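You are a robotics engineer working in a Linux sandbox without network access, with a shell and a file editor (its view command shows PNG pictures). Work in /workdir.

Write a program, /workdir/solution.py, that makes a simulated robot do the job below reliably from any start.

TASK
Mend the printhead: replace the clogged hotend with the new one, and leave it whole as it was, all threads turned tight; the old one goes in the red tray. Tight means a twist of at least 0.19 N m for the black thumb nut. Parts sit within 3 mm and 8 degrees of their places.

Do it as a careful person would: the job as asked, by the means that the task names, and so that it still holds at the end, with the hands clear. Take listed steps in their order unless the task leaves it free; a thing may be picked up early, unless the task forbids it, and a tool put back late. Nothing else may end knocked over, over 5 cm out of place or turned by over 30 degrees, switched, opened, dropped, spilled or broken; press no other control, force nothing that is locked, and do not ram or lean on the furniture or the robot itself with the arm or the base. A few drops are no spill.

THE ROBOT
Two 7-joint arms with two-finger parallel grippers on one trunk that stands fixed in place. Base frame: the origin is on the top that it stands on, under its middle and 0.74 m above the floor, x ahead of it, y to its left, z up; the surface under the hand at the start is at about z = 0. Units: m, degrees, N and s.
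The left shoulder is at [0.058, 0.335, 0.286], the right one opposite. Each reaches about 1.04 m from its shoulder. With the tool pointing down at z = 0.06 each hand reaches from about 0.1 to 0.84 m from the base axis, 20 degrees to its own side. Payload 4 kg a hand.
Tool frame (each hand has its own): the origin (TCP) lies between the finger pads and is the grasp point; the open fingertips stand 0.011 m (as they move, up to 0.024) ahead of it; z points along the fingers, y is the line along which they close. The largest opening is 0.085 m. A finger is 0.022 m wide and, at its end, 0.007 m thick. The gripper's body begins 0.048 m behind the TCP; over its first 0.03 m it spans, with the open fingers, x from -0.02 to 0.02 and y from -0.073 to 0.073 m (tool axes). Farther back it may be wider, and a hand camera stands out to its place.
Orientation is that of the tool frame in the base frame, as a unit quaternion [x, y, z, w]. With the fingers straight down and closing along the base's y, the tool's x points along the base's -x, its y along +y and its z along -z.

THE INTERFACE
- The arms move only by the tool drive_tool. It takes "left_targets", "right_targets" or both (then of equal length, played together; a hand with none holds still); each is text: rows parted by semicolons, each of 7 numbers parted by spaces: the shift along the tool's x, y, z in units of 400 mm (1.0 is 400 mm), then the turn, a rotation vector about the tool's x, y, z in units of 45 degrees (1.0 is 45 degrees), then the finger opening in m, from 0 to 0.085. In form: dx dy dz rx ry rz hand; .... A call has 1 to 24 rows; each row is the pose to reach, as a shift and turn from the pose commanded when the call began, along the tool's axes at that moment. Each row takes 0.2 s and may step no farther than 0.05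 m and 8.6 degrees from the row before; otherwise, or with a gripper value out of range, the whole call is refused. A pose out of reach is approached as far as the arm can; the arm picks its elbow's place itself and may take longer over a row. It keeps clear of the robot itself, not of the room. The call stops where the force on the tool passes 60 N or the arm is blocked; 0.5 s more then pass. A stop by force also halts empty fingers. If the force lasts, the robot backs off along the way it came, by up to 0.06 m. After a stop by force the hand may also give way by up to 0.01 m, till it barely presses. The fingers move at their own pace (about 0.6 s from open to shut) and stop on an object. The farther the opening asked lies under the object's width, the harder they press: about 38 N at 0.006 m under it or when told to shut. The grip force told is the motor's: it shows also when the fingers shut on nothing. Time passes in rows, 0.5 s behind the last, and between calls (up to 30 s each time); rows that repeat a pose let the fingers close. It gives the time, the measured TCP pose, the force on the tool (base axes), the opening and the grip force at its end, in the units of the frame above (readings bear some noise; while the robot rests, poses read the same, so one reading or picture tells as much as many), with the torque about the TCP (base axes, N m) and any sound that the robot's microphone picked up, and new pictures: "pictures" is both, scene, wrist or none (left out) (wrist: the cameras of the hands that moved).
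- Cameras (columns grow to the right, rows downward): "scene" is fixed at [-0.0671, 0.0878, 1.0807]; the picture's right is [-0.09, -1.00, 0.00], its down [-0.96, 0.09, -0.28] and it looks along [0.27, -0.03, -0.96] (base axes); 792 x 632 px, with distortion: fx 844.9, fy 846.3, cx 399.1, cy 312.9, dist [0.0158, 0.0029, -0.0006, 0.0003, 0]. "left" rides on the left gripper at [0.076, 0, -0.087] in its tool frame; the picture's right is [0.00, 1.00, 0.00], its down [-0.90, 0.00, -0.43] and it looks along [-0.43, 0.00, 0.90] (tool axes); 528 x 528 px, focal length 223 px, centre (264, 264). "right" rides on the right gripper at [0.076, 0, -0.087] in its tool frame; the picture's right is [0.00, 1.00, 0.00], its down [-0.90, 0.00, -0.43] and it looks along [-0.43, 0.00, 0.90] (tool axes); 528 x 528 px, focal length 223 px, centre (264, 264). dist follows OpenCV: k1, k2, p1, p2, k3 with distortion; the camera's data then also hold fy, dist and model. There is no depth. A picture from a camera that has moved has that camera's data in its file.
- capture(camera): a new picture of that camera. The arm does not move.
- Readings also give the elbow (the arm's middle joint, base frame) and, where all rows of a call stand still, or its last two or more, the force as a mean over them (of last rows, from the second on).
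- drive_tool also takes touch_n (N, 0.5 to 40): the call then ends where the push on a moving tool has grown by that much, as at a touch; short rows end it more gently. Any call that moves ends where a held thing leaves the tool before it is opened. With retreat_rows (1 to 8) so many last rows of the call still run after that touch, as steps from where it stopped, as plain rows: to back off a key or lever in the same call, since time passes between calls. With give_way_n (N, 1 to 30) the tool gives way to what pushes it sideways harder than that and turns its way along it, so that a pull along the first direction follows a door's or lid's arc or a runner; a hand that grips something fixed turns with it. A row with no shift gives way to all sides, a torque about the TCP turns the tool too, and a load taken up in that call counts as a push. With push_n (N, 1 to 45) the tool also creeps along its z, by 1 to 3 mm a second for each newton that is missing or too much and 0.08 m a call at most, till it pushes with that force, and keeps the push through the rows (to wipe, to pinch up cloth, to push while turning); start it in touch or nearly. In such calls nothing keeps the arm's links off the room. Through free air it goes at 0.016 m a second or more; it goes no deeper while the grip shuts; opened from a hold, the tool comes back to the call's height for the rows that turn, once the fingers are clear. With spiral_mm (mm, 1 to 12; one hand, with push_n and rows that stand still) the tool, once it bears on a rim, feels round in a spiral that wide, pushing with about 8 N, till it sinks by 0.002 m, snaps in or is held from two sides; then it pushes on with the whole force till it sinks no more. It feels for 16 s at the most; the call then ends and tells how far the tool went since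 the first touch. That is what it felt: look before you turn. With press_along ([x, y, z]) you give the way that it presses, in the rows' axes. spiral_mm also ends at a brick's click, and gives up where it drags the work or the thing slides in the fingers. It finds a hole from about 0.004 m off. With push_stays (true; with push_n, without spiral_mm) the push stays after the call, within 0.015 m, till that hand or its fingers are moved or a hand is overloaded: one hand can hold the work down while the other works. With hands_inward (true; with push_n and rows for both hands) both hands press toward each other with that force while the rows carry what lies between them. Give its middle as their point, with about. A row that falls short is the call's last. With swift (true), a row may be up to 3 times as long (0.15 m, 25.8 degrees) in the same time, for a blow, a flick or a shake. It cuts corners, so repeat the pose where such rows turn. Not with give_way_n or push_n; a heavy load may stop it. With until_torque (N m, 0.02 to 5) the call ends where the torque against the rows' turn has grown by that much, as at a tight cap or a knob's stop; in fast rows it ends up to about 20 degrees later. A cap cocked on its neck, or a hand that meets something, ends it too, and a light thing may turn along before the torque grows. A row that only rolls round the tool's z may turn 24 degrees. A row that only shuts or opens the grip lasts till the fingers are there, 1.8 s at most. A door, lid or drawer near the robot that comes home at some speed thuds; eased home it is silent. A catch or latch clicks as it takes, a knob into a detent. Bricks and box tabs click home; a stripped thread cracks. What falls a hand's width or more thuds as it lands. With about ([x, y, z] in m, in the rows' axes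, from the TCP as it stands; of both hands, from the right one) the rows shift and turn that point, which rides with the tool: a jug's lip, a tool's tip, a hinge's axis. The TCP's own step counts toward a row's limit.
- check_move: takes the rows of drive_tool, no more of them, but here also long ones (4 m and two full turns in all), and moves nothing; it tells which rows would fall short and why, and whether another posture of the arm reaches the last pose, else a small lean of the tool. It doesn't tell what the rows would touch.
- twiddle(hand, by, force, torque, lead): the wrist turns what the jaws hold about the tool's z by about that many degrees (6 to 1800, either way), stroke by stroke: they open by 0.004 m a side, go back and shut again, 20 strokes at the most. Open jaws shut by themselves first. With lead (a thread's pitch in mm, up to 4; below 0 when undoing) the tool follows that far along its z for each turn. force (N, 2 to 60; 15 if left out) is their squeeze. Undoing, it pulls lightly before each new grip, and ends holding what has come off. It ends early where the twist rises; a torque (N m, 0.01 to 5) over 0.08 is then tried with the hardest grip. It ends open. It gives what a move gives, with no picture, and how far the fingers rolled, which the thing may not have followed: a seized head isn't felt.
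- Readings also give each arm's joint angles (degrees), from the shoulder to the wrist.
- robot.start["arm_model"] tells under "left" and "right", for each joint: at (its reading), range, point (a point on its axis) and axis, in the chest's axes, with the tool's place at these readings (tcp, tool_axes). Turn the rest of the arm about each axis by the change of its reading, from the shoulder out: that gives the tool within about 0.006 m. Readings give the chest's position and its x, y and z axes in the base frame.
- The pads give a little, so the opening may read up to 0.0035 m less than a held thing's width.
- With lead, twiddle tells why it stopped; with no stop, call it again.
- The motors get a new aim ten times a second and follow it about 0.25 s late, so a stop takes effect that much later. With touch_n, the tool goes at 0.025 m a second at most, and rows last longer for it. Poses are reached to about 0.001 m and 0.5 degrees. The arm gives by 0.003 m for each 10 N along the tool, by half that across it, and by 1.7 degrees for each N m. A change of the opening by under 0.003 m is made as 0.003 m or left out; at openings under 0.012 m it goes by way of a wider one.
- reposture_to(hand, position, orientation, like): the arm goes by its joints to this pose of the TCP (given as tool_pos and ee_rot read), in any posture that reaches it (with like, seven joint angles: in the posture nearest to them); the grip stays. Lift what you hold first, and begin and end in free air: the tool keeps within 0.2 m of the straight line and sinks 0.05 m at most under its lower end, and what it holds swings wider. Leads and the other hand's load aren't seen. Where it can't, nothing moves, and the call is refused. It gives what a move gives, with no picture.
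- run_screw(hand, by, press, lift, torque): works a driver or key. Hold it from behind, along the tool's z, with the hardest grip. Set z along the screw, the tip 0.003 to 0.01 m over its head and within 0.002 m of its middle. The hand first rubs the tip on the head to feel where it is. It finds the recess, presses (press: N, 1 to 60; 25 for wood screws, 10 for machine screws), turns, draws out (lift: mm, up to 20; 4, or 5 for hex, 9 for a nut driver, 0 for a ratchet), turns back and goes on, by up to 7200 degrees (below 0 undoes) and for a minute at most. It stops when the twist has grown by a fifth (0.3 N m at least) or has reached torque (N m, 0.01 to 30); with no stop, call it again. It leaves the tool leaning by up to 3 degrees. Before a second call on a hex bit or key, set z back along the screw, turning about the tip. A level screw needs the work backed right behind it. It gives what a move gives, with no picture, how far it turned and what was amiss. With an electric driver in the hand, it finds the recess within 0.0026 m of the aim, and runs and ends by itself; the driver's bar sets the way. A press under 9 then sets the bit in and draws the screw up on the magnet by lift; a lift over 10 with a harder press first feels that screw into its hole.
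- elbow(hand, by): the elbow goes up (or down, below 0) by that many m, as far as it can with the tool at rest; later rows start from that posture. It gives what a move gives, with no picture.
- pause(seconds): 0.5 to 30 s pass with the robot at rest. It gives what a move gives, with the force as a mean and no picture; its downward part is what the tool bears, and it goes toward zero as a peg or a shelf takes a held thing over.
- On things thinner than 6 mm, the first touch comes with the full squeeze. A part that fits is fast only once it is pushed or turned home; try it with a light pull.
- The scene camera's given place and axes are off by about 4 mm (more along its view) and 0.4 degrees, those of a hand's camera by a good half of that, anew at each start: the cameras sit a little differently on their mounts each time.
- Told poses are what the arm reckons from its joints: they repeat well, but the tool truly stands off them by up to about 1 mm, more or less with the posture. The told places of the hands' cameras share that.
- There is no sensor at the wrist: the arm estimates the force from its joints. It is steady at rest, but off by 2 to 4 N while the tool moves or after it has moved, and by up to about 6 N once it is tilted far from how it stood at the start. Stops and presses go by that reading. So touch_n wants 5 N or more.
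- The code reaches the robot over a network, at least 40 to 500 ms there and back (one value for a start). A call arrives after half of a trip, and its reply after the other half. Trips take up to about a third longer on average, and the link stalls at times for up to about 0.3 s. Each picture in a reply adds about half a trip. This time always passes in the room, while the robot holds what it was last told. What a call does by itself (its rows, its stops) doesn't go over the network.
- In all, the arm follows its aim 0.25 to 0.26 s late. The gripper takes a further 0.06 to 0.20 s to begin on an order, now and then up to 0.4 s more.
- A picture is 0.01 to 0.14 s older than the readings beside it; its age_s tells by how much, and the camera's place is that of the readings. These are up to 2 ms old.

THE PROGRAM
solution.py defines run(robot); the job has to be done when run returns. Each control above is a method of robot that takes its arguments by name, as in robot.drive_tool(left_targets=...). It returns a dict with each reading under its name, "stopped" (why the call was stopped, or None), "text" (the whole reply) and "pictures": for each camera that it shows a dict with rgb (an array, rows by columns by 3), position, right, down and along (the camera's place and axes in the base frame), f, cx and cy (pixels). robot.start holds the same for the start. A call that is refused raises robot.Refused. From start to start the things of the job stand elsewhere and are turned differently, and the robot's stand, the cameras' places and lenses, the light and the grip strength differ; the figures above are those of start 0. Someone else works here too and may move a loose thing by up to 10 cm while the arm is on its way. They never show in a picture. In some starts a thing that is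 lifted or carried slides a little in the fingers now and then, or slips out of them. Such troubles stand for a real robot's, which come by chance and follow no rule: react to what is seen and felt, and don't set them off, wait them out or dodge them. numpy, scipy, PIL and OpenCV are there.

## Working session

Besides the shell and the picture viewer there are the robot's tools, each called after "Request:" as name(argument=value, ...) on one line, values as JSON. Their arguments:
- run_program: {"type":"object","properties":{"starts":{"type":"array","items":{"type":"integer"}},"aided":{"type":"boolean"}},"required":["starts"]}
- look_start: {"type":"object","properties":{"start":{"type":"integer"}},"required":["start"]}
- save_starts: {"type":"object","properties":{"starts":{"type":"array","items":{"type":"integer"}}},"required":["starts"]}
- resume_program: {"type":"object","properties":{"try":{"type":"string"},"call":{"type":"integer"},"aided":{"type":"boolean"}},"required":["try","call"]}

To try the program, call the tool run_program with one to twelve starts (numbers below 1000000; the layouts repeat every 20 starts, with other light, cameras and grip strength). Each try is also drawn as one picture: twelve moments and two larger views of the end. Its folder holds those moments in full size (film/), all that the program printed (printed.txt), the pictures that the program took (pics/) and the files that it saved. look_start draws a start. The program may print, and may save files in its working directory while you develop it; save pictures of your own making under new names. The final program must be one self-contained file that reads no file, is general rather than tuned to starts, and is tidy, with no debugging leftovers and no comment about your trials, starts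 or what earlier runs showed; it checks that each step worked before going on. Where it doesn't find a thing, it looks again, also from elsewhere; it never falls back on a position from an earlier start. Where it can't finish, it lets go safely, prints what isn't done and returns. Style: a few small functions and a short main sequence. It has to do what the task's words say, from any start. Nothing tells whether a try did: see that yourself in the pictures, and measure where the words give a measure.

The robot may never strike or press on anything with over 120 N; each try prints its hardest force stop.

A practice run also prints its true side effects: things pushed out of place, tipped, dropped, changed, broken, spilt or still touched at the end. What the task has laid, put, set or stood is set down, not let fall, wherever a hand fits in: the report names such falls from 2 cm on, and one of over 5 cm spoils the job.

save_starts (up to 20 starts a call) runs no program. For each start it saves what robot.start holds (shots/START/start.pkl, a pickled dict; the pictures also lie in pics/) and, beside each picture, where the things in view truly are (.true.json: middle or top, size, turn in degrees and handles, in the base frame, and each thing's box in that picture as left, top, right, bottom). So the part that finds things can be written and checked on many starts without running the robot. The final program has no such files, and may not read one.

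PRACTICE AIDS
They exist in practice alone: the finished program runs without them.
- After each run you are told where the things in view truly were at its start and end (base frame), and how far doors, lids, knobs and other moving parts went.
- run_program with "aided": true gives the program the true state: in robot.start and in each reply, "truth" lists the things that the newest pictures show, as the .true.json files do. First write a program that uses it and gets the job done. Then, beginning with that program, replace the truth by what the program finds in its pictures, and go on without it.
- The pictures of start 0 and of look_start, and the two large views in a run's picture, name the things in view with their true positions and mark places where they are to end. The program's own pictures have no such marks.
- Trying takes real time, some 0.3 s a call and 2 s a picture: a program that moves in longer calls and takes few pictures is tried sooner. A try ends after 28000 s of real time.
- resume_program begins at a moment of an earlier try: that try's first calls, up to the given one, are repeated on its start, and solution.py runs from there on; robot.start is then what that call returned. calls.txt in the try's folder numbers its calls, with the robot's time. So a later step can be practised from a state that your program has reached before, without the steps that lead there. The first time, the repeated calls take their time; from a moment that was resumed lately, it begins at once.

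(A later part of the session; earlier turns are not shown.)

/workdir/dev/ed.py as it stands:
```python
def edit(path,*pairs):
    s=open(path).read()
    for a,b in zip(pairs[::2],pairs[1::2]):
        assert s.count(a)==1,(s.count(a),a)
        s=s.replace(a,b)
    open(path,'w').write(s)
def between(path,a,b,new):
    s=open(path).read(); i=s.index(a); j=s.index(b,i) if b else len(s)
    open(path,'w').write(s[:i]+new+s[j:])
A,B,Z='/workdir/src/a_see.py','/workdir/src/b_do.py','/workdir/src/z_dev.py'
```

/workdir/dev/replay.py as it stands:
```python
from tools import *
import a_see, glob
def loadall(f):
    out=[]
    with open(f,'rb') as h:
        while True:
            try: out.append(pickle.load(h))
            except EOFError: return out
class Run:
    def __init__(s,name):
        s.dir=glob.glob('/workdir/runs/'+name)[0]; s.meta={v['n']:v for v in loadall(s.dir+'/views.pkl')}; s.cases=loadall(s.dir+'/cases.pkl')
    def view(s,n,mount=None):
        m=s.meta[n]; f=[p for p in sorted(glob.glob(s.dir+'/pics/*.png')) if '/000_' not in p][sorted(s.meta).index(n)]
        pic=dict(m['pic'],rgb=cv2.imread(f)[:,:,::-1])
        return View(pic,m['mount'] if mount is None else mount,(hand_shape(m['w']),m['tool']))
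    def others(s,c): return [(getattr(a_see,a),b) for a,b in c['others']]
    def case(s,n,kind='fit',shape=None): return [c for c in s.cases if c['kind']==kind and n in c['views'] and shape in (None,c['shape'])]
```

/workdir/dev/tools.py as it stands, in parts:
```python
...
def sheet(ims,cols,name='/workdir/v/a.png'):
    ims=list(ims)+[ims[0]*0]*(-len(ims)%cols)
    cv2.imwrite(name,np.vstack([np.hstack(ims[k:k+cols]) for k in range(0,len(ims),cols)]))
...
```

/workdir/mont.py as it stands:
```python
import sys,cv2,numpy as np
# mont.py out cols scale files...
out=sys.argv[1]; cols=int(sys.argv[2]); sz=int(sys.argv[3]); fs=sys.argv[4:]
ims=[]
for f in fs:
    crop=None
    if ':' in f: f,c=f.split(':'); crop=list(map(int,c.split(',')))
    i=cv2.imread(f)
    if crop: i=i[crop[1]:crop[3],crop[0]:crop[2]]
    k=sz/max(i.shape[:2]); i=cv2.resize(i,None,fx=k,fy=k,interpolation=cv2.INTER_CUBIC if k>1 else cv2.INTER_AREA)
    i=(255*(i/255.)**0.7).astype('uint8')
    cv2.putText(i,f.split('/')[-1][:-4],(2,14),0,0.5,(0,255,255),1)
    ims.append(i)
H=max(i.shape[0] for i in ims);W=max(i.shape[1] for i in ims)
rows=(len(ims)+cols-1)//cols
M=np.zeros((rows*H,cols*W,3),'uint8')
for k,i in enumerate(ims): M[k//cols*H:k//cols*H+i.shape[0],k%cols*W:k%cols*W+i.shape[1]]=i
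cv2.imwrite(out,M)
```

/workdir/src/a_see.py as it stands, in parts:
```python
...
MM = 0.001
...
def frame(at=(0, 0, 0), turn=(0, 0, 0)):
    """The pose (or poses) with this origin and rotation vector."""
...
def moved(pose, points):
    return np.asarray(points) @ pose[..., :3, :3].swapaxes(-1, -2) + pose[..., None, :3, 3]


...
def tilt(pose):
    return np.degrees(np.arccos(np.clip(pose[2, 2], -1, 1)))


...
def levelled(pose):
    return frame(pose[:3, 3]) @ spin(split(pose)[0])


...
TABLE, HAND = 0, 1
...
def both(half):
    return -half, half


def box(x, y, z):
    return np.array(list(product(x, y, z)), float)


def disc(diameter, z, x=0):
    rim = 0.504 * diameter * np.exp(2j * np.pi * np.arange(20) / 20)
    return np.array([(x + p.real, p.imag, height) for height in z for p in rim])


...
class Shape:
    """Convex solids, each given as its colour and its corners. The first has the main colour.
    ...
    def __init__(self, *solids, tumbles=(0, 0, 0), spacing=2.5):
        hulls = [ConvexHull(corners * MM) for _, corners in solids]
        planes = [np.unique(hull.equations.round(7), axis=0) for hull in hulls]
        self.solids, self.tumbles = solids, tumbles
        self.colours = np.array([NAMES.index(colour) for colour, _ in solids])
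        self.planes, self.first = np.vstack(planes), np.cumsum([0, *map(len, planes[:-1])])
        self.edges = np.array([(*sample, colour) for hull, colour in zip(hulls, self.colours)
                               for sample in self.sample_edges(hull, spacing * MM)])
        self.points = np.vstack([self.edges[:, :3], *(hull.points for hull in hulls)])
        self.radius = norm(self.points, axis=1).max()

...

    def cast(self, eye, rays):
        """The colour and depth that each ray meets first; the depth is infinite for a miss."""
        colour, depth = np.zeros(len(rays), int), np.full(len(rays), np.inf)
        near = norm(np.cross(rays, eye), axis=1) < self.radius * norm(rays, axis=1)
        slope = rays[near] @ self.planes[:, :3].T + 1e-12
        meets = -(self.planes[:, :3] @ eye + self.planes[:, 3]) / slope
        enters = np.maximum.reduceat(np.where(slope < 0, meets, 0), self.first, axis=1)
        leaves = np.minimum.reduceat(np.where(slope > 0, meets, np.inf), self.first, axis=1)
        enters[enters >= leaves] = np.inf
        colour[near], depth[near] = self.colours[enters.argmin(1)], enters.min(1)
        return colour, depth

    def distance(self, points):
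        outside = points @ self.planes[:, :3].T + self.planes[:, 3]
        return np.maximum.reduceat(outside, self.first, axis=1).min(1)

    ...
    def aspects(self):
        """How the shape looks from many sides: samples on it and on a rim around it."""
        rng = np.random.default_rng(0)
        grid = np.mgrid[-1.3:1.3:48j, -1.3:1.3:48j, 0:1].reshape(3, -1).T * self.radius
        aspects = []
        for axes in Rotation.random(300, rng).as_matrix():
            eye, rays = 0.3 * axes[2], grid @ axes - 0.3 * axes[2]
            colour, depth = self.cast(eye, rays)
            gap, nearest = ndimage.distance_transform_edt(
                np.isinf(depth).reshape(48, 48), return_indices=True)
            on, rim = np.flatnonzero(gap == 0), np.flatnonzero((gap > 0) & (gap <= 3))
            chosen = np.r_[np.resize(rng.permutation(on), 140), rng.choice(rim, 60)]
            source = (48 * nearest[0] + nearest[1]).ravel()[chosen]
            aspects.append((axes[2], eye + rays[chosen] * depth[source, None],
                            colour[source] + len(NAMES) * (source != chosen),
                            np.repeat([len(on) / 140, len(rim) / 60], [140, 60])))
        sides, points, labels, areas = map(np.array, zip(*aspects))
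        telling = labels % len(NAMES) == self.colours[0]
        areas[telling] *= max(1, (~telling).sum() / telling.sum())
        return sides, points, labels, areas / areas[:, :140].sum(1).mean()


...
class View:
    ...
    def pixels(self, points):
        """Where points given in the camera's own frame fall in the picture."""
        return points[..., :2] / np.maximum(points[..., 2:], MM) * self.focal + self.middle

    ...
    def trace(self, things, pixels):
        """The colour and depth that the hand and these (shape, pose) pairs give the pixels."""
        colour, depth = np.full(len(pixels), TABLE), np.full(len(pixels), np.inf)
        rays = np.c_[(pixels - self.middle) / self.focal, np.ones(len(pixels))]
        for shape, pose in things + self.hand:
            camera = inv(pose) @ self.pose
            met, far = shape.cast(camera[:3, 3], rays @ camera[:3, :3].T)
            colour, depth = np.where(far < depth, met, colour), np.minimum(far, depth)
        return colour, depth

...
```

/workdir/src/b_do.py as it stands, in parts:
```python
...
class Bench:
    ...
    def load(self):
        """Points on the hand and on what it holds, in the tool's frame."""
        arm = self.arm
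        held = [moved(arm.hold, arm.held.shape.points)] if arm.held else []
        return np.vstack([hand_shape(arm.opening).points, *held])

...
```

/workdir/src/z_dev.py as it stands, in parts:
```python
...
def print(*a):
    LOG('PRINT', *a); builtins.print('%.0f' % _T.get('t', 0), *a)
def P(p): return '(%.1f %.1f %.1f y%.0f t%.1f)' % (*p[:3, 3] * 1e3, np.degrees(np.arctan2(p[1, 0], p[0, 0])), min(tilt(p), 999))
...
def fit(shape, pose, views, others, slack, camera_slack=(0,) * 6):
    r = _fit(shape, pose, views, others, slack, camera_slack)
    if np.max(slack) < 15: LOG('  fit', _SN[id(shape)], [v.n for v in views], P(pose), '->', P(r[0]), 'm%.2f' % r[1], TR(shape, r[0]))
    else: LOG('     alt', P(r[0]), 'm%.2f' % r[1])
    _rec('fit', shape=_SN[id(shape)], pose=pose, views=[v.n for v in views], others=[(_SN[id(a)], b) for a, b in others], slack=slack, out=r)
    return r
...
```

View /workdir/v/a.png

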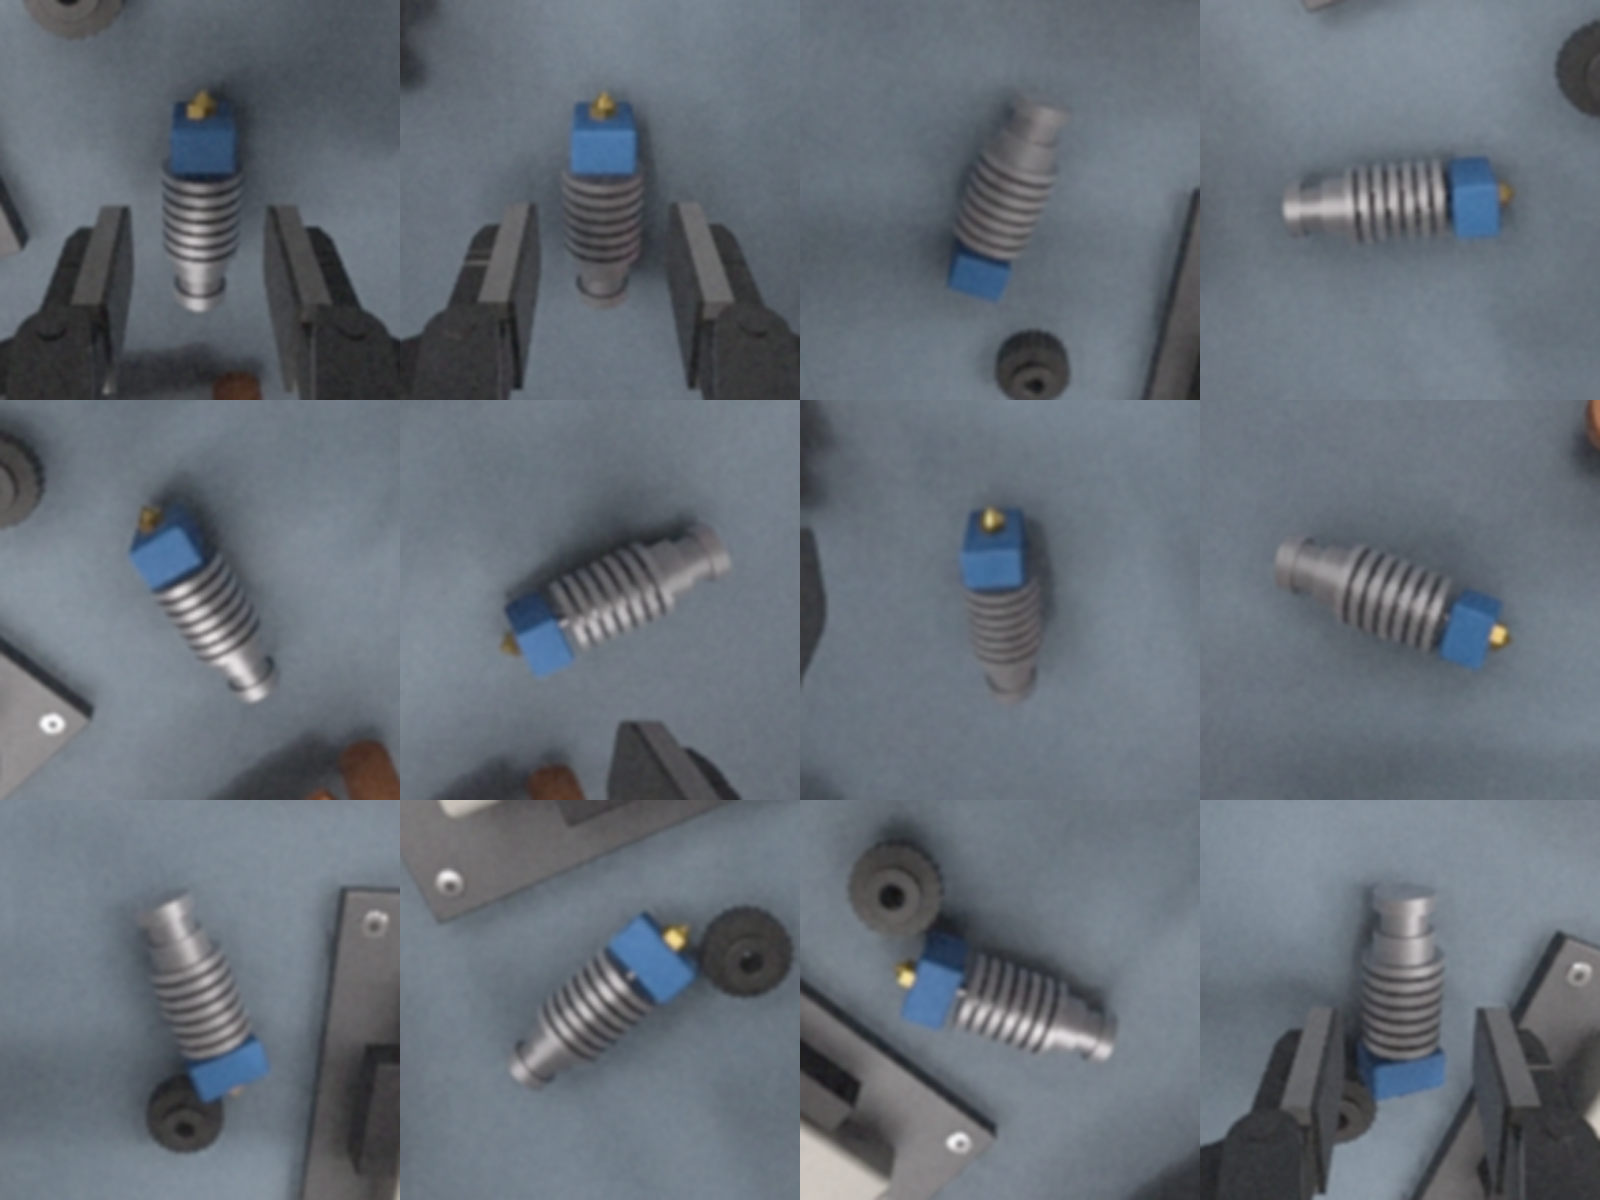

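```bash
cd /workdir && python3 mont.py v/a.png 5 380 $(for s in $(seq 0 19); do echo shots/$s/pics/000_scene.png; done); python3 - <<'E'
import json
d=json.load(open('/workdir/shots/7/pics/000_scene.true.json')); print([t['name'] for t in d['things']])
E
```

```text
['new hotend', 'fan cover', 'black thumb nut', 'black thumb nut', 'clogged hotend', 'head scrap', 'leaflet', 'red tray']
```

View /workdir/v/a.png

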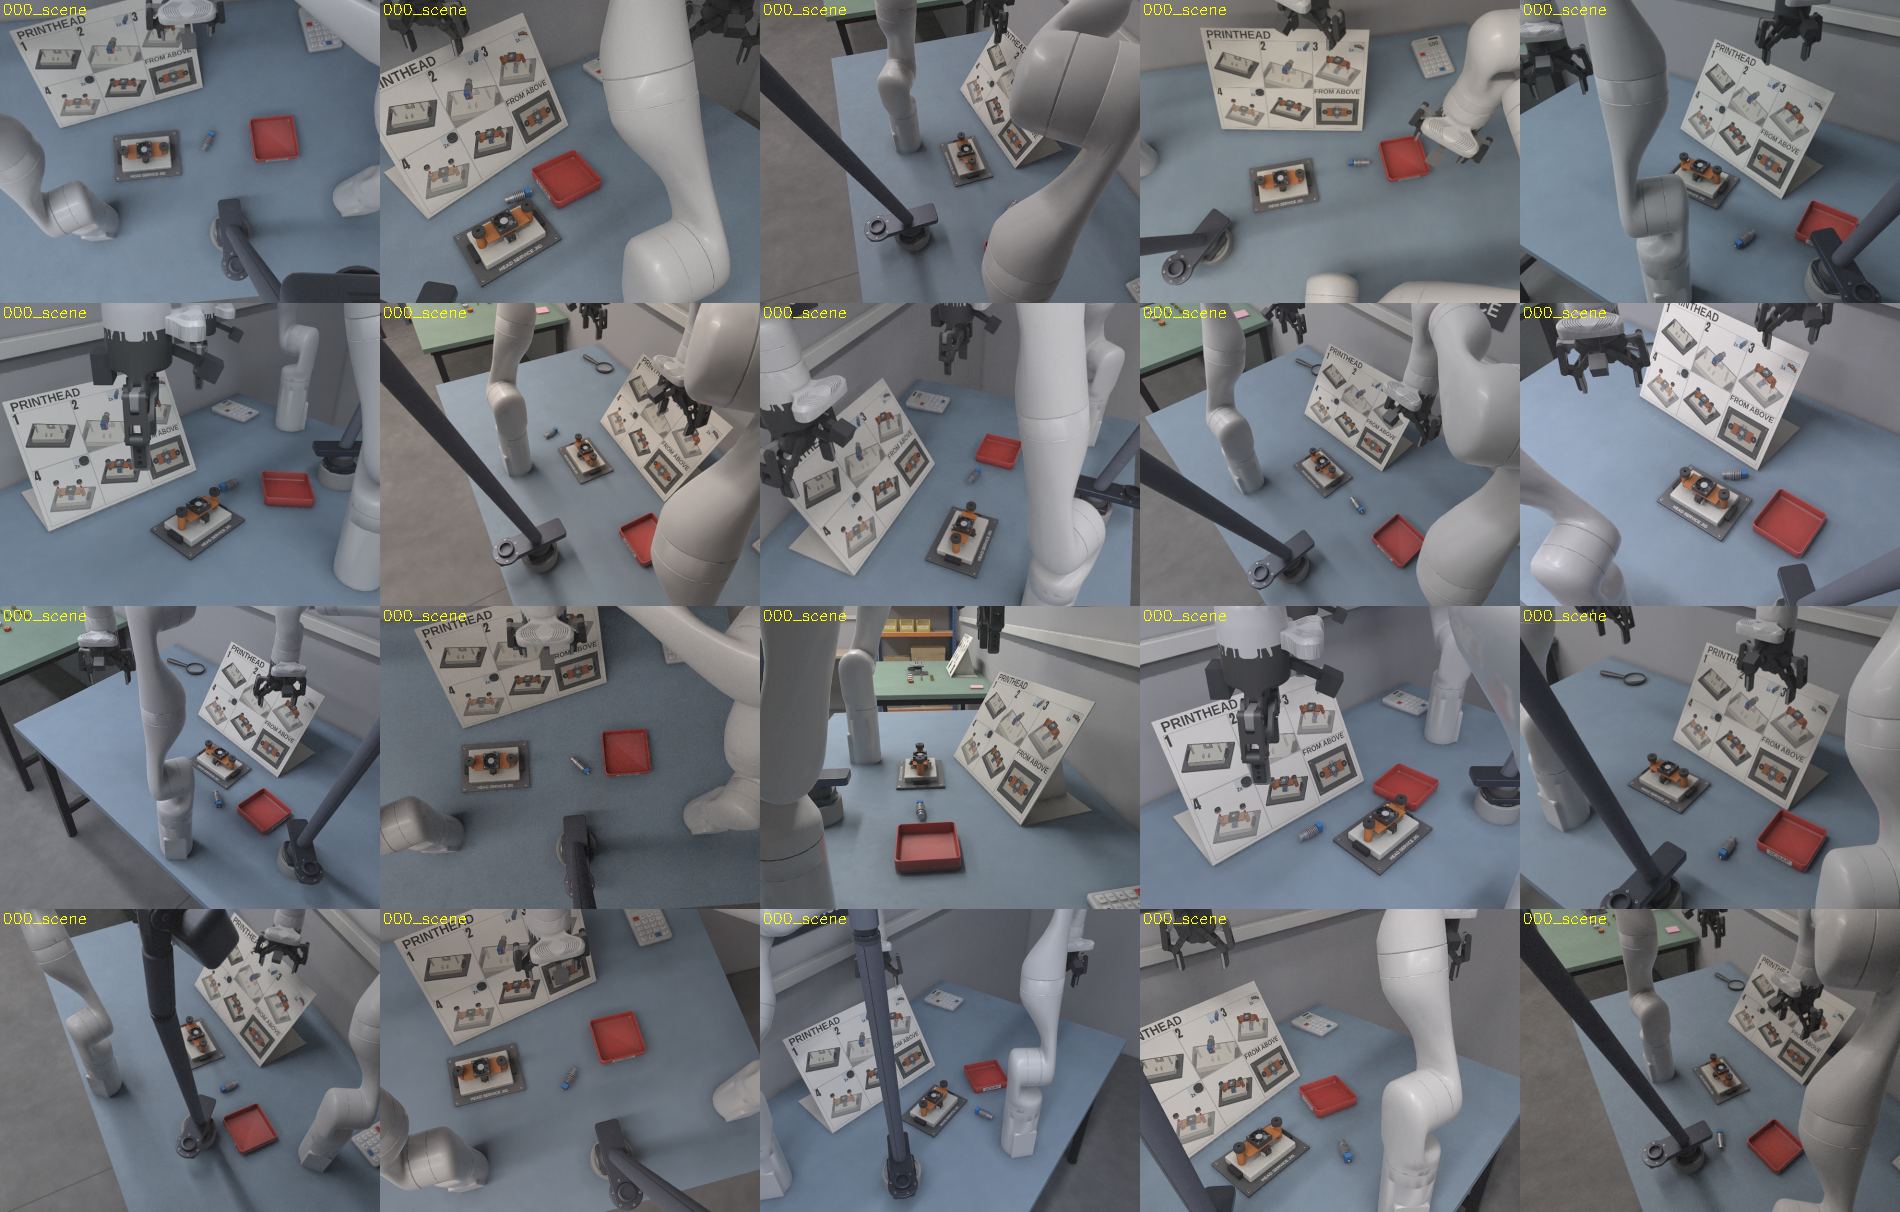

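```bash
cd /workdir && python3 - <<'E'
import json
for s in range(20):
    for c in ('scene','left','right'):
        d=json.load(open(f'/workdir/shots/{s}/pics/000_{c}.true.json'))
        t=[t for t in d['things'] if t['name']=='leaflet']
        if t: print(s,{k:v for k,v in t[0].items() if k not in('name','box')}); break
E
```

```text
0 {'centre': [0.468, 0.251, 0.133], 'size': [0.42, 0.193, 0.265], 'yaw': -79.0, 'tilt': 0, 'foot_top_z': [0.0, 0.265]}
1 {'centre': [0.478, 0.088, 0.133], 'size': [0.42, 0.193, 0.265], 'yaw': -34.0, 'tilt': 0, 'foot_top_z': [0.0, 0.265]}
2 {'centre': [0.444, 0.338, 0.133], 'size': [0.42, 0.193, 0.265], 'yaw': -83.0, 'tilt': 0, 'foot_top_z': [0.0, 0.265]}
3 {'centre': [0.464, 0.085, 0.133], 'size': [0.42, 0.193, 0.265], 'yaw': -57.0, 'tilt': 0, 'foot_top_z': [0.0, 0.265]}
4 {'centre': [0.488, 0.015, 0.133], 'size': [0.42, 0.193, 0.265], 'yaw': -152.0, 'tilt': 0, 'foot_top_z': [0.0, 0.265]}
5 {'centre': [0.602, 0.011, 0.133], 'size': [0.42, 0.193, 0.265], 'yaw': -142.0, 'tilt': 0, 'foot_top_z': [0.0, 0.265]}
6 {'centre': [0.52, 0.186, 0.133], 'size': [0.42, 0.193, 0.265], 'yaw': -92.0, 'tilt': 0, 'foot_top_z': [0.0, 0.265]}
7 {'centre': [0.563, 0.173, 0.133], 'size': [0.42, 0.193, 0.265], 'yaw': -92.0, 'tilt': 0, 'foot_top_z': [0.0, 0.265]}
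8 {'centre': [0.52, 0.278, 0.133], 'size': [0.42, 0.193, 0.265], 'yaw': -86.0, 'tilt': 0, 'foot_top_z': [0.0, 0.265]}
9 {'centre': [0.59, 0.038, 0.133], 'size': [0.42, 0.193, 0.265], 'yaw': -141.0, 'tilt': 0, 'foot_top_z': [0.0, 0.265]}
10 {'centre': [0.542, 0.054, 0.133], 'size': [0.42, 0.193, 0.265], 'yaw': -142.0, 'tilt': 0, 'foot_top_z': [0.0, 0.265]}
11 {'centre': [0.489, 0.108, 0.133], 'size': [0.42, 0.193, 0.265], 'yaw': -75.0, 'tilt': 0, 'foot_top_z': [0.0, 0.265]}
12 {'centre': [0.484, 0.144, 0.133], 'size': [0.42, 0.193, 0.265], 'yaw': -75.0, 'tilt': 0, 'foot_top_z': [0.0, 0.265]}
13 {'centre': [0.521, -0.037, 0.133], 'size': [0.42, 0.193, 0.265], 'yaw': -138.0, 'tilt': 0, 'foot_top_z': [0.0, 0.265]}
14 {'centre': [0.5, 0.094, 0.133], 'size': [0.42, 0.193, 0.265], 'yaw': -99.0, 'tilt': 0, 'foot_top_z': [0.0, 0.265]}
15 {'centre': [0.494, -0.005, 0.133], 'size': [0.42, 0.193, 0.265], 'yaw': -129.0, 'tilt': 0, 'foot_top_z': [0.0, 0.265]}
16 {'centre': [0.517, 0.131, 0.133], 'size': [0.42, 0.193, 0.265], 'yaw': -77.0, 'tilt': 0, 'foot_top_z': [0.0, 0.265]}
17 {'centre': [0.397, 0.07, 0.133], 'size': [0.42, 0.193, 0.265], 'yaw': -54.0, 'tilt': 0, 'foot_top_z': [0.0, 0.265]}
18 {'centre': [0.44, 0.071, 0.133], 'size': [0.42, 0.193, 0.265], 'yaw': -40.0, 'tilt': 0, 'foot_top_z': [0.0, 0.265]}
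19 {'centre': [0.536, 0.258, 0.133], 'size': [0.42, 0.193, 0.265], 'yaw': -84.0, 'tilt': 0, 'foot_top_z': [0.0, 0.265]}
```

```bash
cd /workdir && grep -h -A8 -E 'hunt (NEW|OLD|NUT|COVER)' runs/010_start6/log.txt runs/010_start9/log.txt | grep -E 'alt|hunt' | awk '/hunt/{printf "\n%s %s %s %s %s%s%s: ",$1,$3,$(NF-1),$NF,$4,$5,$6} /alt/{printf "%s %s; ",$(NF-1),$NF}' | grep ' m0'; echo; cat dev/t4.py | head -40; python3 - <<'E'
import pickle,glob
for f in glob.glob('/workdir/runs/*/shots.pkl'):
    S=pickle.load(open(f,'rb')); print(f,type(S),len(S), [s.get('tag') or s.get('name') for s in S] if isinstance(S,list) else list(S))
E
```

```text
150.1 NEW_HOTEND y108 t0 [50,52,54]: t104.2) m0.64; t60.3) m0.60; t24.1) m0.63; t1.6) m0.69; t75.8) m0.64; t119.7) m0.60; t155.9) m0.63; t178.4) m0.69; 
700.1 OLD_HOTEND y167 t168 [116,118,120]: t91.2) m0.61; t60.6) m0.61; t12.4) m0.67; t31.4) m0.64; t88.8) m0.61; t119.4) m0.61; t167.6) m0.67; t148.6) m0.64; 
777.7 NEW_HOTEND y75 t0 [154,156,158]: t105.6) m0.69; t33.3) m0.68; t1.4) m0.75; t57.8) m0.68; t74.4) m0.69; t147.2) m0.68; t178.6) m0.75; t119.4) m0.66; 
830.8 NEW_HOTEND y112 t76 [177,179,181]: t80.9) m0.71; t71.2) m0.72; t7.4) m0.66; t40.0) m0.69; t99.3) m0.71; t108.8) m0.72; t172.3) m0.66; t140.2) m0.69; 
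909.2 NEW_HOTEND y91 t101 [211,213,215]: t78.0) m0.72; t131.5) m0.62; t147.0) m0.62; t115.7) m0.67; t101.7) m0.72; t48.5) m0.62; t32.9) m0.63; t64.3) m0.67; 
964.5 NEW_HOTEND y-17 t180 [233,235,237]: t103.7) m0.61; t62.3) m0.63; t0.5) m0.68; t36.8) m0.64; t76.3) m0.61; t117.7) m0.63; t179.5) m0.68; t143.2) m0.64; 
130.8 NEW_HOTEND y-8 t0 [43,45,47]: t105.2) m0.66; t107.5) m0.64; t179.7) m0.74; t151.2) m0.64; t74.8) m0.66; t72.5) m0.64; t0.3) m0.74; t28.8) m0.64; 
399.2 NUT y-130 t0 [76,78,80]: t19.9) m0.79; t16.2) m0.81; t23.8) m0.75; t137.0) m0.65; t177.9) m0.84; t177.6) m0.84; t152.0) m0.71; t20.7) m0.80; 
695.1 OLD_HOTEND y-11 t153 [127,129,131]: t25.9) m0.68; t12.3) m0.60; t78.6) m0.59; t80.9) m0.61; t154.1) m0.68; t168.0) m0.60; t101.4) m0.59; t98.8) m0.60; 

from tools import *
ims=[]
S=pickle.load(open(f'/workdir/runs/008_start0/shots.pkl','rb'))
V=[sview(x) for x in S]; told=V[0].pose
q,m=fit(JIG,frame((.23,.2,0),(0,0,-90)),V[:4],[],5*LEVEL,(3,3,3,.3,.3,.3)); mount=inv(told)@V[0].pose; print(m,q[:3,3]*1e3,err(mount,np.eye(4)))
V=[sview(x,mount) for x in S]
def seat(s): return q@frame(np.multiply(s,MM))
oth=[(JIG,q),(NEW_HOTEND,seat(HOTEND_SEAT)),(TRAY,frame((.24,-.15,0)))]
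h,m=fit(NEW_HOTEND,seat(HOTEND_SEAT),V[:4],oth[:1],(3,3,3,8,20,8)); print('seated',m,err(h,q))
def multi(sh,p,vs,oth):
    R=[fit(sh,p@frame(turn=np.multiply(sh.tumbles,a)),vs,oth,(4,4,4,15,15,15)) for a in range(0,360,45)]
    print('   ',[(round(tilt(r[0])),round(float(r[1]),2)) for r in R]); return max(R,key=lambda r:r[1])
t=time.time()
c,sc=hunt(COVER,V[4:7],oth,1); print('cover',sc,c[:3,3]*1e3,tilt(c)); c,m=multi(COVER,c,V[4:7],oth); print(m,c[:3,3]*1e3,tilt(c),time.time()-t)
ims+=[draw(v,[(COVER,c)],oth) for v in V[4:7]]
oth.append((COVER,c))
for k in range(3):
    n,sc=hunt(NUT,V[4:8],oth,1); print('nut',sc,n[:3,3]*1e3,tilt(n)); n,m=multi(NUT,n,V[4:8],oth); print(m,n[:3,3]*1e3,tilt(n))
    ims+=[draw(V[7],[(NUT,n)],oth)]; oth.append((NUT,n))
for k in range(8,18):
    T=S[k]['tool']; t=[t for t in S[k]['truth'] if 'nut' in t['name'] and t['centre'][2]>.05][0]
    H=frame((0,0,.015),(0,180,0))
    n,m=fit(NUT,T@H,V[k:k+1],oth,(.5,.5,3,0,0,0)); n2,m2=fit(NUT,T@H,V[k:k+1],oth,(3,.5,3,0,8,0)); j,mj=fit(JIG,q,V[k:k+1],oth[1:]+[(NUT,n)],3*LEVEL); j2,mj2=fit(JIG,q,V[k:k+1],oth[1:]+[(NUT,n)],(3,3,1,0,0,2))
    print(k,'%.2f %.2f'%(m,m2),err(n,T@H),err(n2,T@H),'true',err(frame(t['centre']),T@H)[:3],t['tilt'],'jig %.2f %.2f'%(mj,mj2),err(j,q)[[0,1,5]],err(j2,q)[:3])
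    if k in (8,17): ims.append(draw(V[k],[(NUT,n)],oth))
M=pickle.load(open('m7.pkl','rb'))
for s,(mount,q) in M.items():
    S=pickle.load(open(f'/workdir/runs/007_start{s}/shots.pkl','rb'))[6]
    if S['width']<0.019: continue
    v=sview(S,mount); t=[t for t in S['truth'] if 'new' in t['name']][0]
    P=frame(t['centre'],(0,0,t['yaw']))
    n,m=fit(NEW_HOTEND,P,[v],[(HEAD,q)],(3,3,3,8,5,2)); print(s,'%.2f'%m,err(n,P),t['tilt'],err(n,S['tool'])[:3]); ims.append(draw(v,[(NEW_HOTEND,n)],[(HEAD,q)]))
w=View(S['pic'],mount); 
im=np.uint8(np.clip(v.image[:,:,::-1]*1.6,0,255)); g,d=v.surprise([]); im[(g[0]==0)&ndimage.binary_dilation(g[0]!=0)]=(0,255,0); ims.append(cv2.resize(im,(380,380)))
v=V[0];im=np.uint8(np.clip(v.image[:,:,::-1]*1.6,0,255)); g,d=v.surprise([]); im[(g[0]==0)&ndimage.binary_dilation(g[0]!=0)]=(0,255,0); ims.append(cv2.resize(im,(380,380)))
sheet(ims,4)
/workdir/runs/007_start1/shots.pkl <class 'list'> 9 ['survey', 'cal', 'cal', 'cal', 'hot', 'hot', 'held', 'hot', 'tray']
/workdir/runs/008_start0/shots.pkl <class 'list'> 20 ['cal', 'cal', 'cal', 'cal', 'toppled', 'toppled', 'toppled', 'nut', 'held', 'held', 'held', 'held', 'held', 'held', 'held', 'held', 'held', 'held', 'held', 'held']
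/workdir/runs/007_start9/shots.pkl <class 'list'> 9 ['survey', 'cal', 'cal', 'cal', 'hot', 'hot', 'held', 'hot', 'tray']
/workdir/runs/007_start17/shots.pkl <class 'list'> 9 ['survey', 'cal', 'cal', 'cal', 'hot', 'hot', 'held', 'hot', 'tray']
/workdir/runs/007_start19/shots.pkl <class 'list'> 9 ['survey', 'cal', 'cal', 'cal', 'hot', 'hot', 'held', 'hot', 'tray']
/workdir/runs/007_start13/shots.pkl <class 'list'> 9 ['survey', 'cal', 'cal', 'cal', 'hot', 'hot', 'held', 'hot', 'tray']
/workdir/runs/007_start15/shots.pkl <class 'list'> 9 ['survey', 'cal', 'cal', 'cal', 'hot', 'hot', 'held', 'hot', 'tray']
/workdir/runs/007_start6/shots.pkl <class 'list'> 9 ['survey', 'cal', 'cal', 'cal', 'hot', 'hot', 'held', 'hot', 'tray']
/workdir/runs/007_start4/shots.pkl <class 'list'> 9 ['survey', 'cal', 'cal', 'cal', 'hot', 'hot', 'held', 'hot', 'tray']
```

```bash
cd /workdir/dev && python3 - <<'E'
from ed import *
between(A,'    def cast(self','    def distance(','''    def cast(self, eye, rays):
        """The face that each ray meets first and its depth, which is infinite for a miss."""
        face, depth = np.zeros(len(rays), int), np.full(len(rays), np.inf)
        near = norm(np.cross(rays, eye), axis=1) < self.radius * norm(rays, axis=1)
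        slope = rays[near] @ self.planes[:, :3].T + 1e-12
        meets = -(self.planes[:, :3] @ eye + self.planes[:, 3]) / slope
        enters = np.maximum.reduceat(np.where(slope < 0, meets, 0), self.first, axis=1)
        leaves = np.minimum.reduceat(np.where(slope > 0, meets, np.inf), self.first, axis=1)
        enters[(enters >= leaves) | (enters < 15 * MM)] = np.inf
        hits = np.where(meets == enters[:, self.solid_of], meets, np.inf)
        face[near], depth[near] = hits.argmin(1), hits.min(1)
        return face, depth

''')
edit(A,'''        self.edges = np.array([(*sample''','''        self.solid_of = np.repeat(range(len(planes)), list(map(len, planes)))
        self.edges = np.array([(*sample''',
'''            eye, rays = 0.3 * axes[2], grid @ axes - 0.3 * axes[2]
            colour, depth = self.cast(eye, rays)
''','''            eye, rays = axes[2], grid @ axes - axes[2]
            face, depth = self.cast(eye, rays)
            colour = self.colours[self.solid_of[face]]
''',
'''            met, far = shape.cast(camera[:3, 3], rays @ camera[:3, :3].T)
''','''            face, far = shape.cast(camera[:3, 3], rays @ camera[:3, :3].T)
            met = shape.colours[shape.solid_of[face]]
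''')
E
cat > t6.py <<'E'
from replay import *
def facets(view,shape,poses,others,mix):
    pts=np.vstack([view.pixels(moved(inv(view.pose)@p,shape.points)) for p in poses])
    m=np.zeros(view.image.shape[:2],np.uint8); cv2.fillConvexPoly(m,cv2.convexHull(np.int32(pts)),1); m=ndimage.binary_dilation(m,iterations=2)
    pix=np.argwhere(m)[:,::-1]; colour,depth=view.trace(others,pix)
    keep=colour!=HAND; pix,colour,depth=pix[keep],colour[keep],depth[keep]
    tone=np.log(view.image[pix[:,1],pix[:,0]]+8)@mix
    rays=np.c_[(pix-view.middle)/view.focal,np.ones(len(pix))]; out=[]
    for p in poses:
        cam=inv(p)@view.pose; face,far=shape.cast(cam[:3,3],rays@cam[:3,:3].T)
        _,lab=np.unique(np.where(far<depth,face+20,colour),return_inverse=True)
        mean=np.array([np.bincount(lab,t) for t in tone.T]).T/np.bincount(lab)[:,None]
        out.append(((tone-mean[lab])**2).sum(1).mean())
    return np.array(out)
if __name__=='__main__':
  for name in ('010_start1','010_start6','010_start9','010_start7'):
    r=Run(name)
    groups={}
    for c in r.cases:
        if c['kind']=='fit' and max(c['slack'])>=15: groups.setdefault(tuple(c['views']),[]).append(c)
    for vs,cs in groups.items():
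        sh=getattr(a_see,cs[0]['shape']); V=[r.view(n) for n in vs]; P=[c['out'][0] for c in cs]
        tr=min((t for t in r.meta[vs[-1]]['truth'] if 'centre' in t),key=lambda t:norm(t['centre']-P[0][:3,3]))
        print(name,cs[0]['shape'],vs,'true',tr['tilt'],[round(tilt(p)) for p in P])
        for k in (1,2.5,5):
            mix=k*np.eye(3)-(k-1)/3
            s=sum(facets(v,sh,P,r.others(cs[0]),mix) for v in V); print('   ',k,s/s.min())
E
python3 t6.py
```

```text
010_start1 NEW_HOTEND (42, 44, 46) true 0 [105, 76, 1, 0, 75, 104, 179, 180]
    1 [1.08 1.18 1.   1.   1.08 1.18 1.   1.  ]
    2.5 [1.1  1.2  1.   1.   1.1  1.2  1.01 1.  ]
    5 [1.12 1.24 1.01 1.   1.12 1.24 1.01 1.  ]
010_start1 NEW_HOTEND (119, 121, 123) true 0 [1, 73, 73, 149, 179, 107, 107, 30]
    1 [1.   1.08 1.08 1.17 1.   1.08 1.08 1.17]
    2.5 [1.   1.15 1.15 1.29 1.   1.15 1.15 1.28]
    5 [1.   1.29 1.29 1.51 1.   1.28 1.28 1.51]
010_start6 NEW_HOTEND (50, 52, 54) true 0 [104, 60, 24, 2, 76, 120, 156, 178]
    1 [1.14 1.1  1.21 1.   1.14 1.1  1.21 1.  ]
    2.5 [1.15 1.18 1.25 1.   1.15 1.18 1.25 1.  ]
    5 [1.17 1.37 1.35 1.   1.17 1.37 1.35 1.  ]
010_start6 OLD_HOTEND (116, 118, 120) true 168 [91, 61, 12, 31, 89, 119, 168, 149]
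    1 [1.07 1.06 1.   1.05 1.07 1.06 1.   1.05]
    2.5 [1.07 1.07 1.   1.06 1.07 1.07 1.   1.06]
    5 [1.08 1.09 1.   1.07 1.08 1.09 1.   1.07]
010_start6 NEW_HOTEND (154, 156, 158) true 0 [106, 33, 1, 58, 74, 147, 179, 119]
    1 [1.18 1.15 1.   1.15 1.18 1.16 1.   1.16]
    2.5 [1.25 1.26 1.   1.27 1.25 1.26 1.   1.27]
    5 [1.4  1.48 1.   1.52 1.4  1.48 1.   1.51]
010_start6 NEW_HOTEND (177, 179, 181) true 76 [81, 71, 7, 40, 99, 109, 172, 140]
    1 [1.   1.03 1.07 1.18 1.   1.03 1.08 1.18]
    2.5 [1.   1.04 1.15 1.21 1.   1.04 1.15 1.21]
    5 [1.   1.05 1.29 1.25 1.   1.05 1.29 1.25]
010_start6 NEW_HOTEND (211, 213, 215) true 101 [78, 131, 147, 116, 102, 49, 33, 64]
    1 [1.   1.18 1.17 1.06 1.   1.18 1.17 1.06]
    2.5 [1.   1.24 1.27 1.09 1.   1.24 1.27 1.09]
    5 [1.   1.38 1.48 1.17 1.   1.38 1.48 1.17]
010_start6 NEW_HOTEND (233, 235, 237) true 180 [104, 62, 1, 37, 76, 118, 179, 143]
    1 [1.15 1.07 1.   1.14 1.15 1.07 1.   1.14]
    2.5 [1.19 1.16 1.   1.23 1.19 1.16 1.   1.23]
    5 [1.28 1.35 1.   1.4  1.28 1.35 1.   1.4 ]
010_start9 NEW_HOTEND (43, 45, 47) true 0 [105, 108, 180, 151, 75, 72, 0, 29]
    1 [1.22 1.23 1.   1.33 1.22 1.23 1.   1.34]
    2.5 [1.33 1.35 1.   1.45 1.33 1.35 1.   1.46]
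    5 [1.52 1.55 1.   1.66 1.52 1.55 1.   1.67]
010_start9 NUT (76, 78, 80) true 0 [20, 16, 24, 137, 178, 178, 152, 21]
    1 [1.14 1.2  1.31 1.46 1.   1.05 1.36 1.15]
    2.5 [1.17 1.23 1.34 1.46 1.   1.05 1.37 1.17]
    5 [1.25 1.3  1.41 1.47 1.   1.04 1.4  1.25]
010_start9 OLD_HOTEND (127, 129, 131) true 153 [26, 12, 79, 81, 154, 168, 101, 99]
    1 [1.   1.13 1.25 1.26 1.   1.13 1.25 1.26]
    2.5 [1.   1.13 1.24 1.25 1.   1.13 1.24 1.26]
    5 [1.   1.13 1.24 1.25 1.   1.13 1.24 1.25]
010_start7 NEW_HOTEND (49, 51, 53) true 0 [107, 128, 179, 129, 73, 52, 1, 51]
    1 [1.16 1.13 1.   1.09 1.16 1.13 1.   1.09]
    2.5 [1.17 1.17 1.   1.15 1.17 1.17 1.   1.15]
    5 [1.2  1.27 1.   1.27 1.2  1.27 1.   1.27]
010_start7 NUT (80, 82, 84) true 0 [14, 37, 61, 130, 168, 148, 127, 58]
    1 [1.18 1.15 1.12 1.07 1.11 1.1  1.06 1.  ]
    2.5 [1.18 1.15 1.12 1.07 1.11 1.1  1.06 1.  ]
    5 [1.18 1.15 1.11 1.06 1.11 1.1  1.06 1.  ]
```

```bash
cd /workdir/dev && cat > t7.py <<'E'
from replay import *
from scipy.optimize import minimize
r6,r9=Run('010_start6'),Run('010_start9')
def nut(D,z0,d,h): return Shape(("dark", disc(D, (z0, 7))), ("dark", disc(d, (-7, z0))),*[("black", disc(h, (z - 0.1, z + 0.1))) for z in (-7, 7)], tumbles=(1, 0, 0), spacing=1.3)
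NO=[(Shape(('hand',box(both(900),both(900),(60,61)))),np.eye(4))]
def wire(v,sh,p,size=400):
    im=(255*(np.clip(v.image[:,:,::-1],0,255)/255.)**0.6).astype('uint8'); c=(inv(v.pose)@p)[:3,3]; half=int(.02/c[2]*v.focal[0]); o=(v.pixels(c)-half).astype(int); k=size/2/half
    im=cv2.resize(im[o[1]:o[1]+2*half,o[0]:o[0]+2*half],(size,size),interpolation=cv2.INTER_CUBIC)
    L=inv(v.pose)@p; pts=moved(L,sh.edges[:,:3]); px=v.pixels(pts); _,dep=v.trace([(sh,p)],px); sharp=(sh.edges[:,6:9]*sh.edges[:,9:12]).sum(1)<.5
    for q in px[(dep>pts[:,2]-.001)&sharp]: cv2.circle(im,tuple(np.round((q-o+0.5)*k-0.5).astype(int)),1,(0,255,0),-1)
    return im
sh=nut(24.4,-3,14,6); ims=[]
for r,ns,p in ((r6,(85,),frame((.2845,.121,.008),(180,0,0))),(r6,(69,),frame((.385,.241,.008))),(r6,(177,179,181),frame((.2845,.121,.008),(180,0,0))),(r9,(76,78,80),levelled(r9.case(76)[0]['out'][0]))):
    V=[r.view(n) for n in ns]
    if ns[0]==177: p[:3,3]=[t for t in r.meta[177]['truth'] if 'nut' in t['name'] and t['tilt']>90][0]['centre']
    q,m=fit(sh,p,V,[],(4,4,2,0,0,0)); print(q[:3,3]*1e3,m); ims+=[wire(v,sh,q) for v in V]
    q2,m2=fit(sh,p@frame(turn=(180,0,0)),V,[],(4,4,2,0,0,0)); print('   flipped',q2[:3,3]*1e3,m2)
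    from t6 import facets
    for k in (1,2.5): s=sum(facets(v,sh,[q,q2],[],k*np.eye(3)-(k-1)/3) for v in V); print('    ',s[1]/s[0])
sheet(ims,4)
E
python3 t7.py
```

```text
[284.47 120.95   7.58] 0.886517503699949
   flipped [284.56 120.6    4.37] 0.7611270691167037
     1.9218653547872961
     1.8995696723225888
[384.83 241.3    7.11] 0.9183786909822813
   flipped [385.19 241.53  10.29] 0.7728405859565398
     1.3221414080305003
     1.287971887969687
[291.12 120.89   6.94] 0.8765452591156078
   flipped [291.1  120.89   3.14] 0.7619469086172013
     1.2040894813917207
     1.1737078766768416
[390.78 208.64   7.32] 0.9120421903904338
   flipped [390.79 208.61  10.89] 0.8448253367054155
     1.1213930482196988
     1.099903059420269
```

View /workdir/v/a.png

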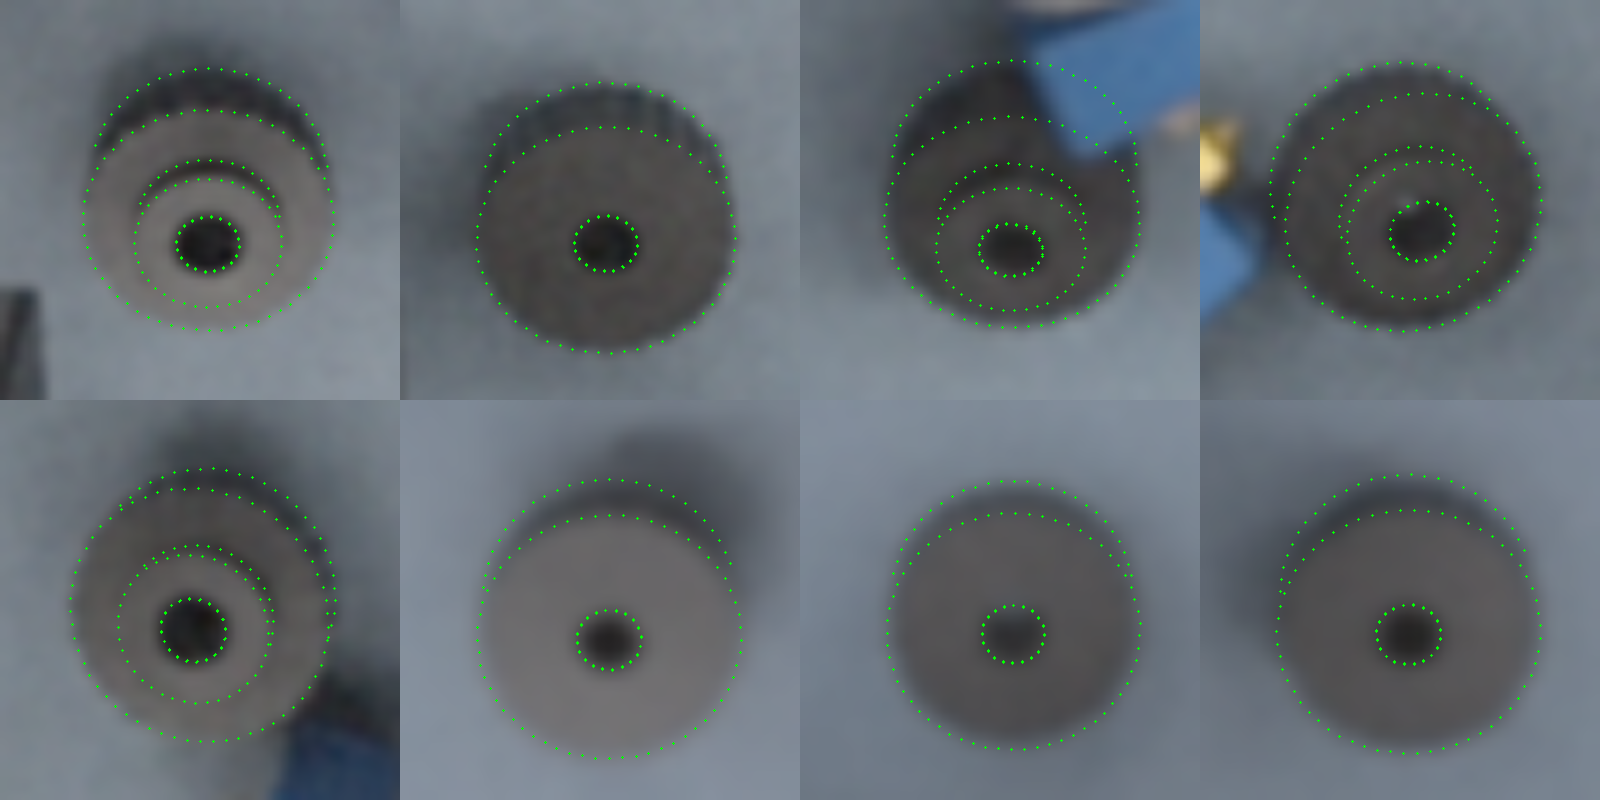

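```bash
cd /workdir/dev && cat >> tools.py <<'E'
def wires(v,items,size=528):
    im=(255*(np.clip(v.image[:,:,::-1],0,255)/255.)**0.6).astype('uint8'); k=size/im.shape[0]; im=cv2.resize(im,None,fx=k,fy=k)
    for sh,p in items:
        pts=moved(inv(v.pose)@p,sh.edges[:,:3]); sharp=(sh.edges[:,6:9]*sh.edges[:,9:12]).sum(1)<.7
        for q in v.pixels(pts)[sharp&(pts[:,2]>.02)]: cv2.circle(im,tuple(np.round((q+.5)*k-.5).astype(int)),1,(0,255,0),-1)
    return im[:,:size]
E
cat > t8.py <<'E'
from replay import *
LEAF=Shape(("white",np.vstack([box(both(210),(-96,-92),[0]),box(both(210),(43,47),[265])])),("white",np.vstack([box(both(170),(-92,96),[0]),box(both(170),[20],[210])])),spacing=10)
ROB=Shape(("hand",disc(130,(0,50))),("hand",box((-110,70),both(25),(50,110))),("hand",disc(45,(0,400))),*[("hand",disc(95,(0,330))+(58,y,0)) for y in (-335,335)],spacing=8)
r=Run('010_start7'); L=frame((.563,.173,0),(0,0,-92)); it=[(LEAF,L),(ROB,np.eye(4))]
ims=[wires(r.view(n),it,600) for n in (22,24,26,33,51,53)]
sheet(ims,3)
E
python3 t8.py
```

```text
(no output)
```

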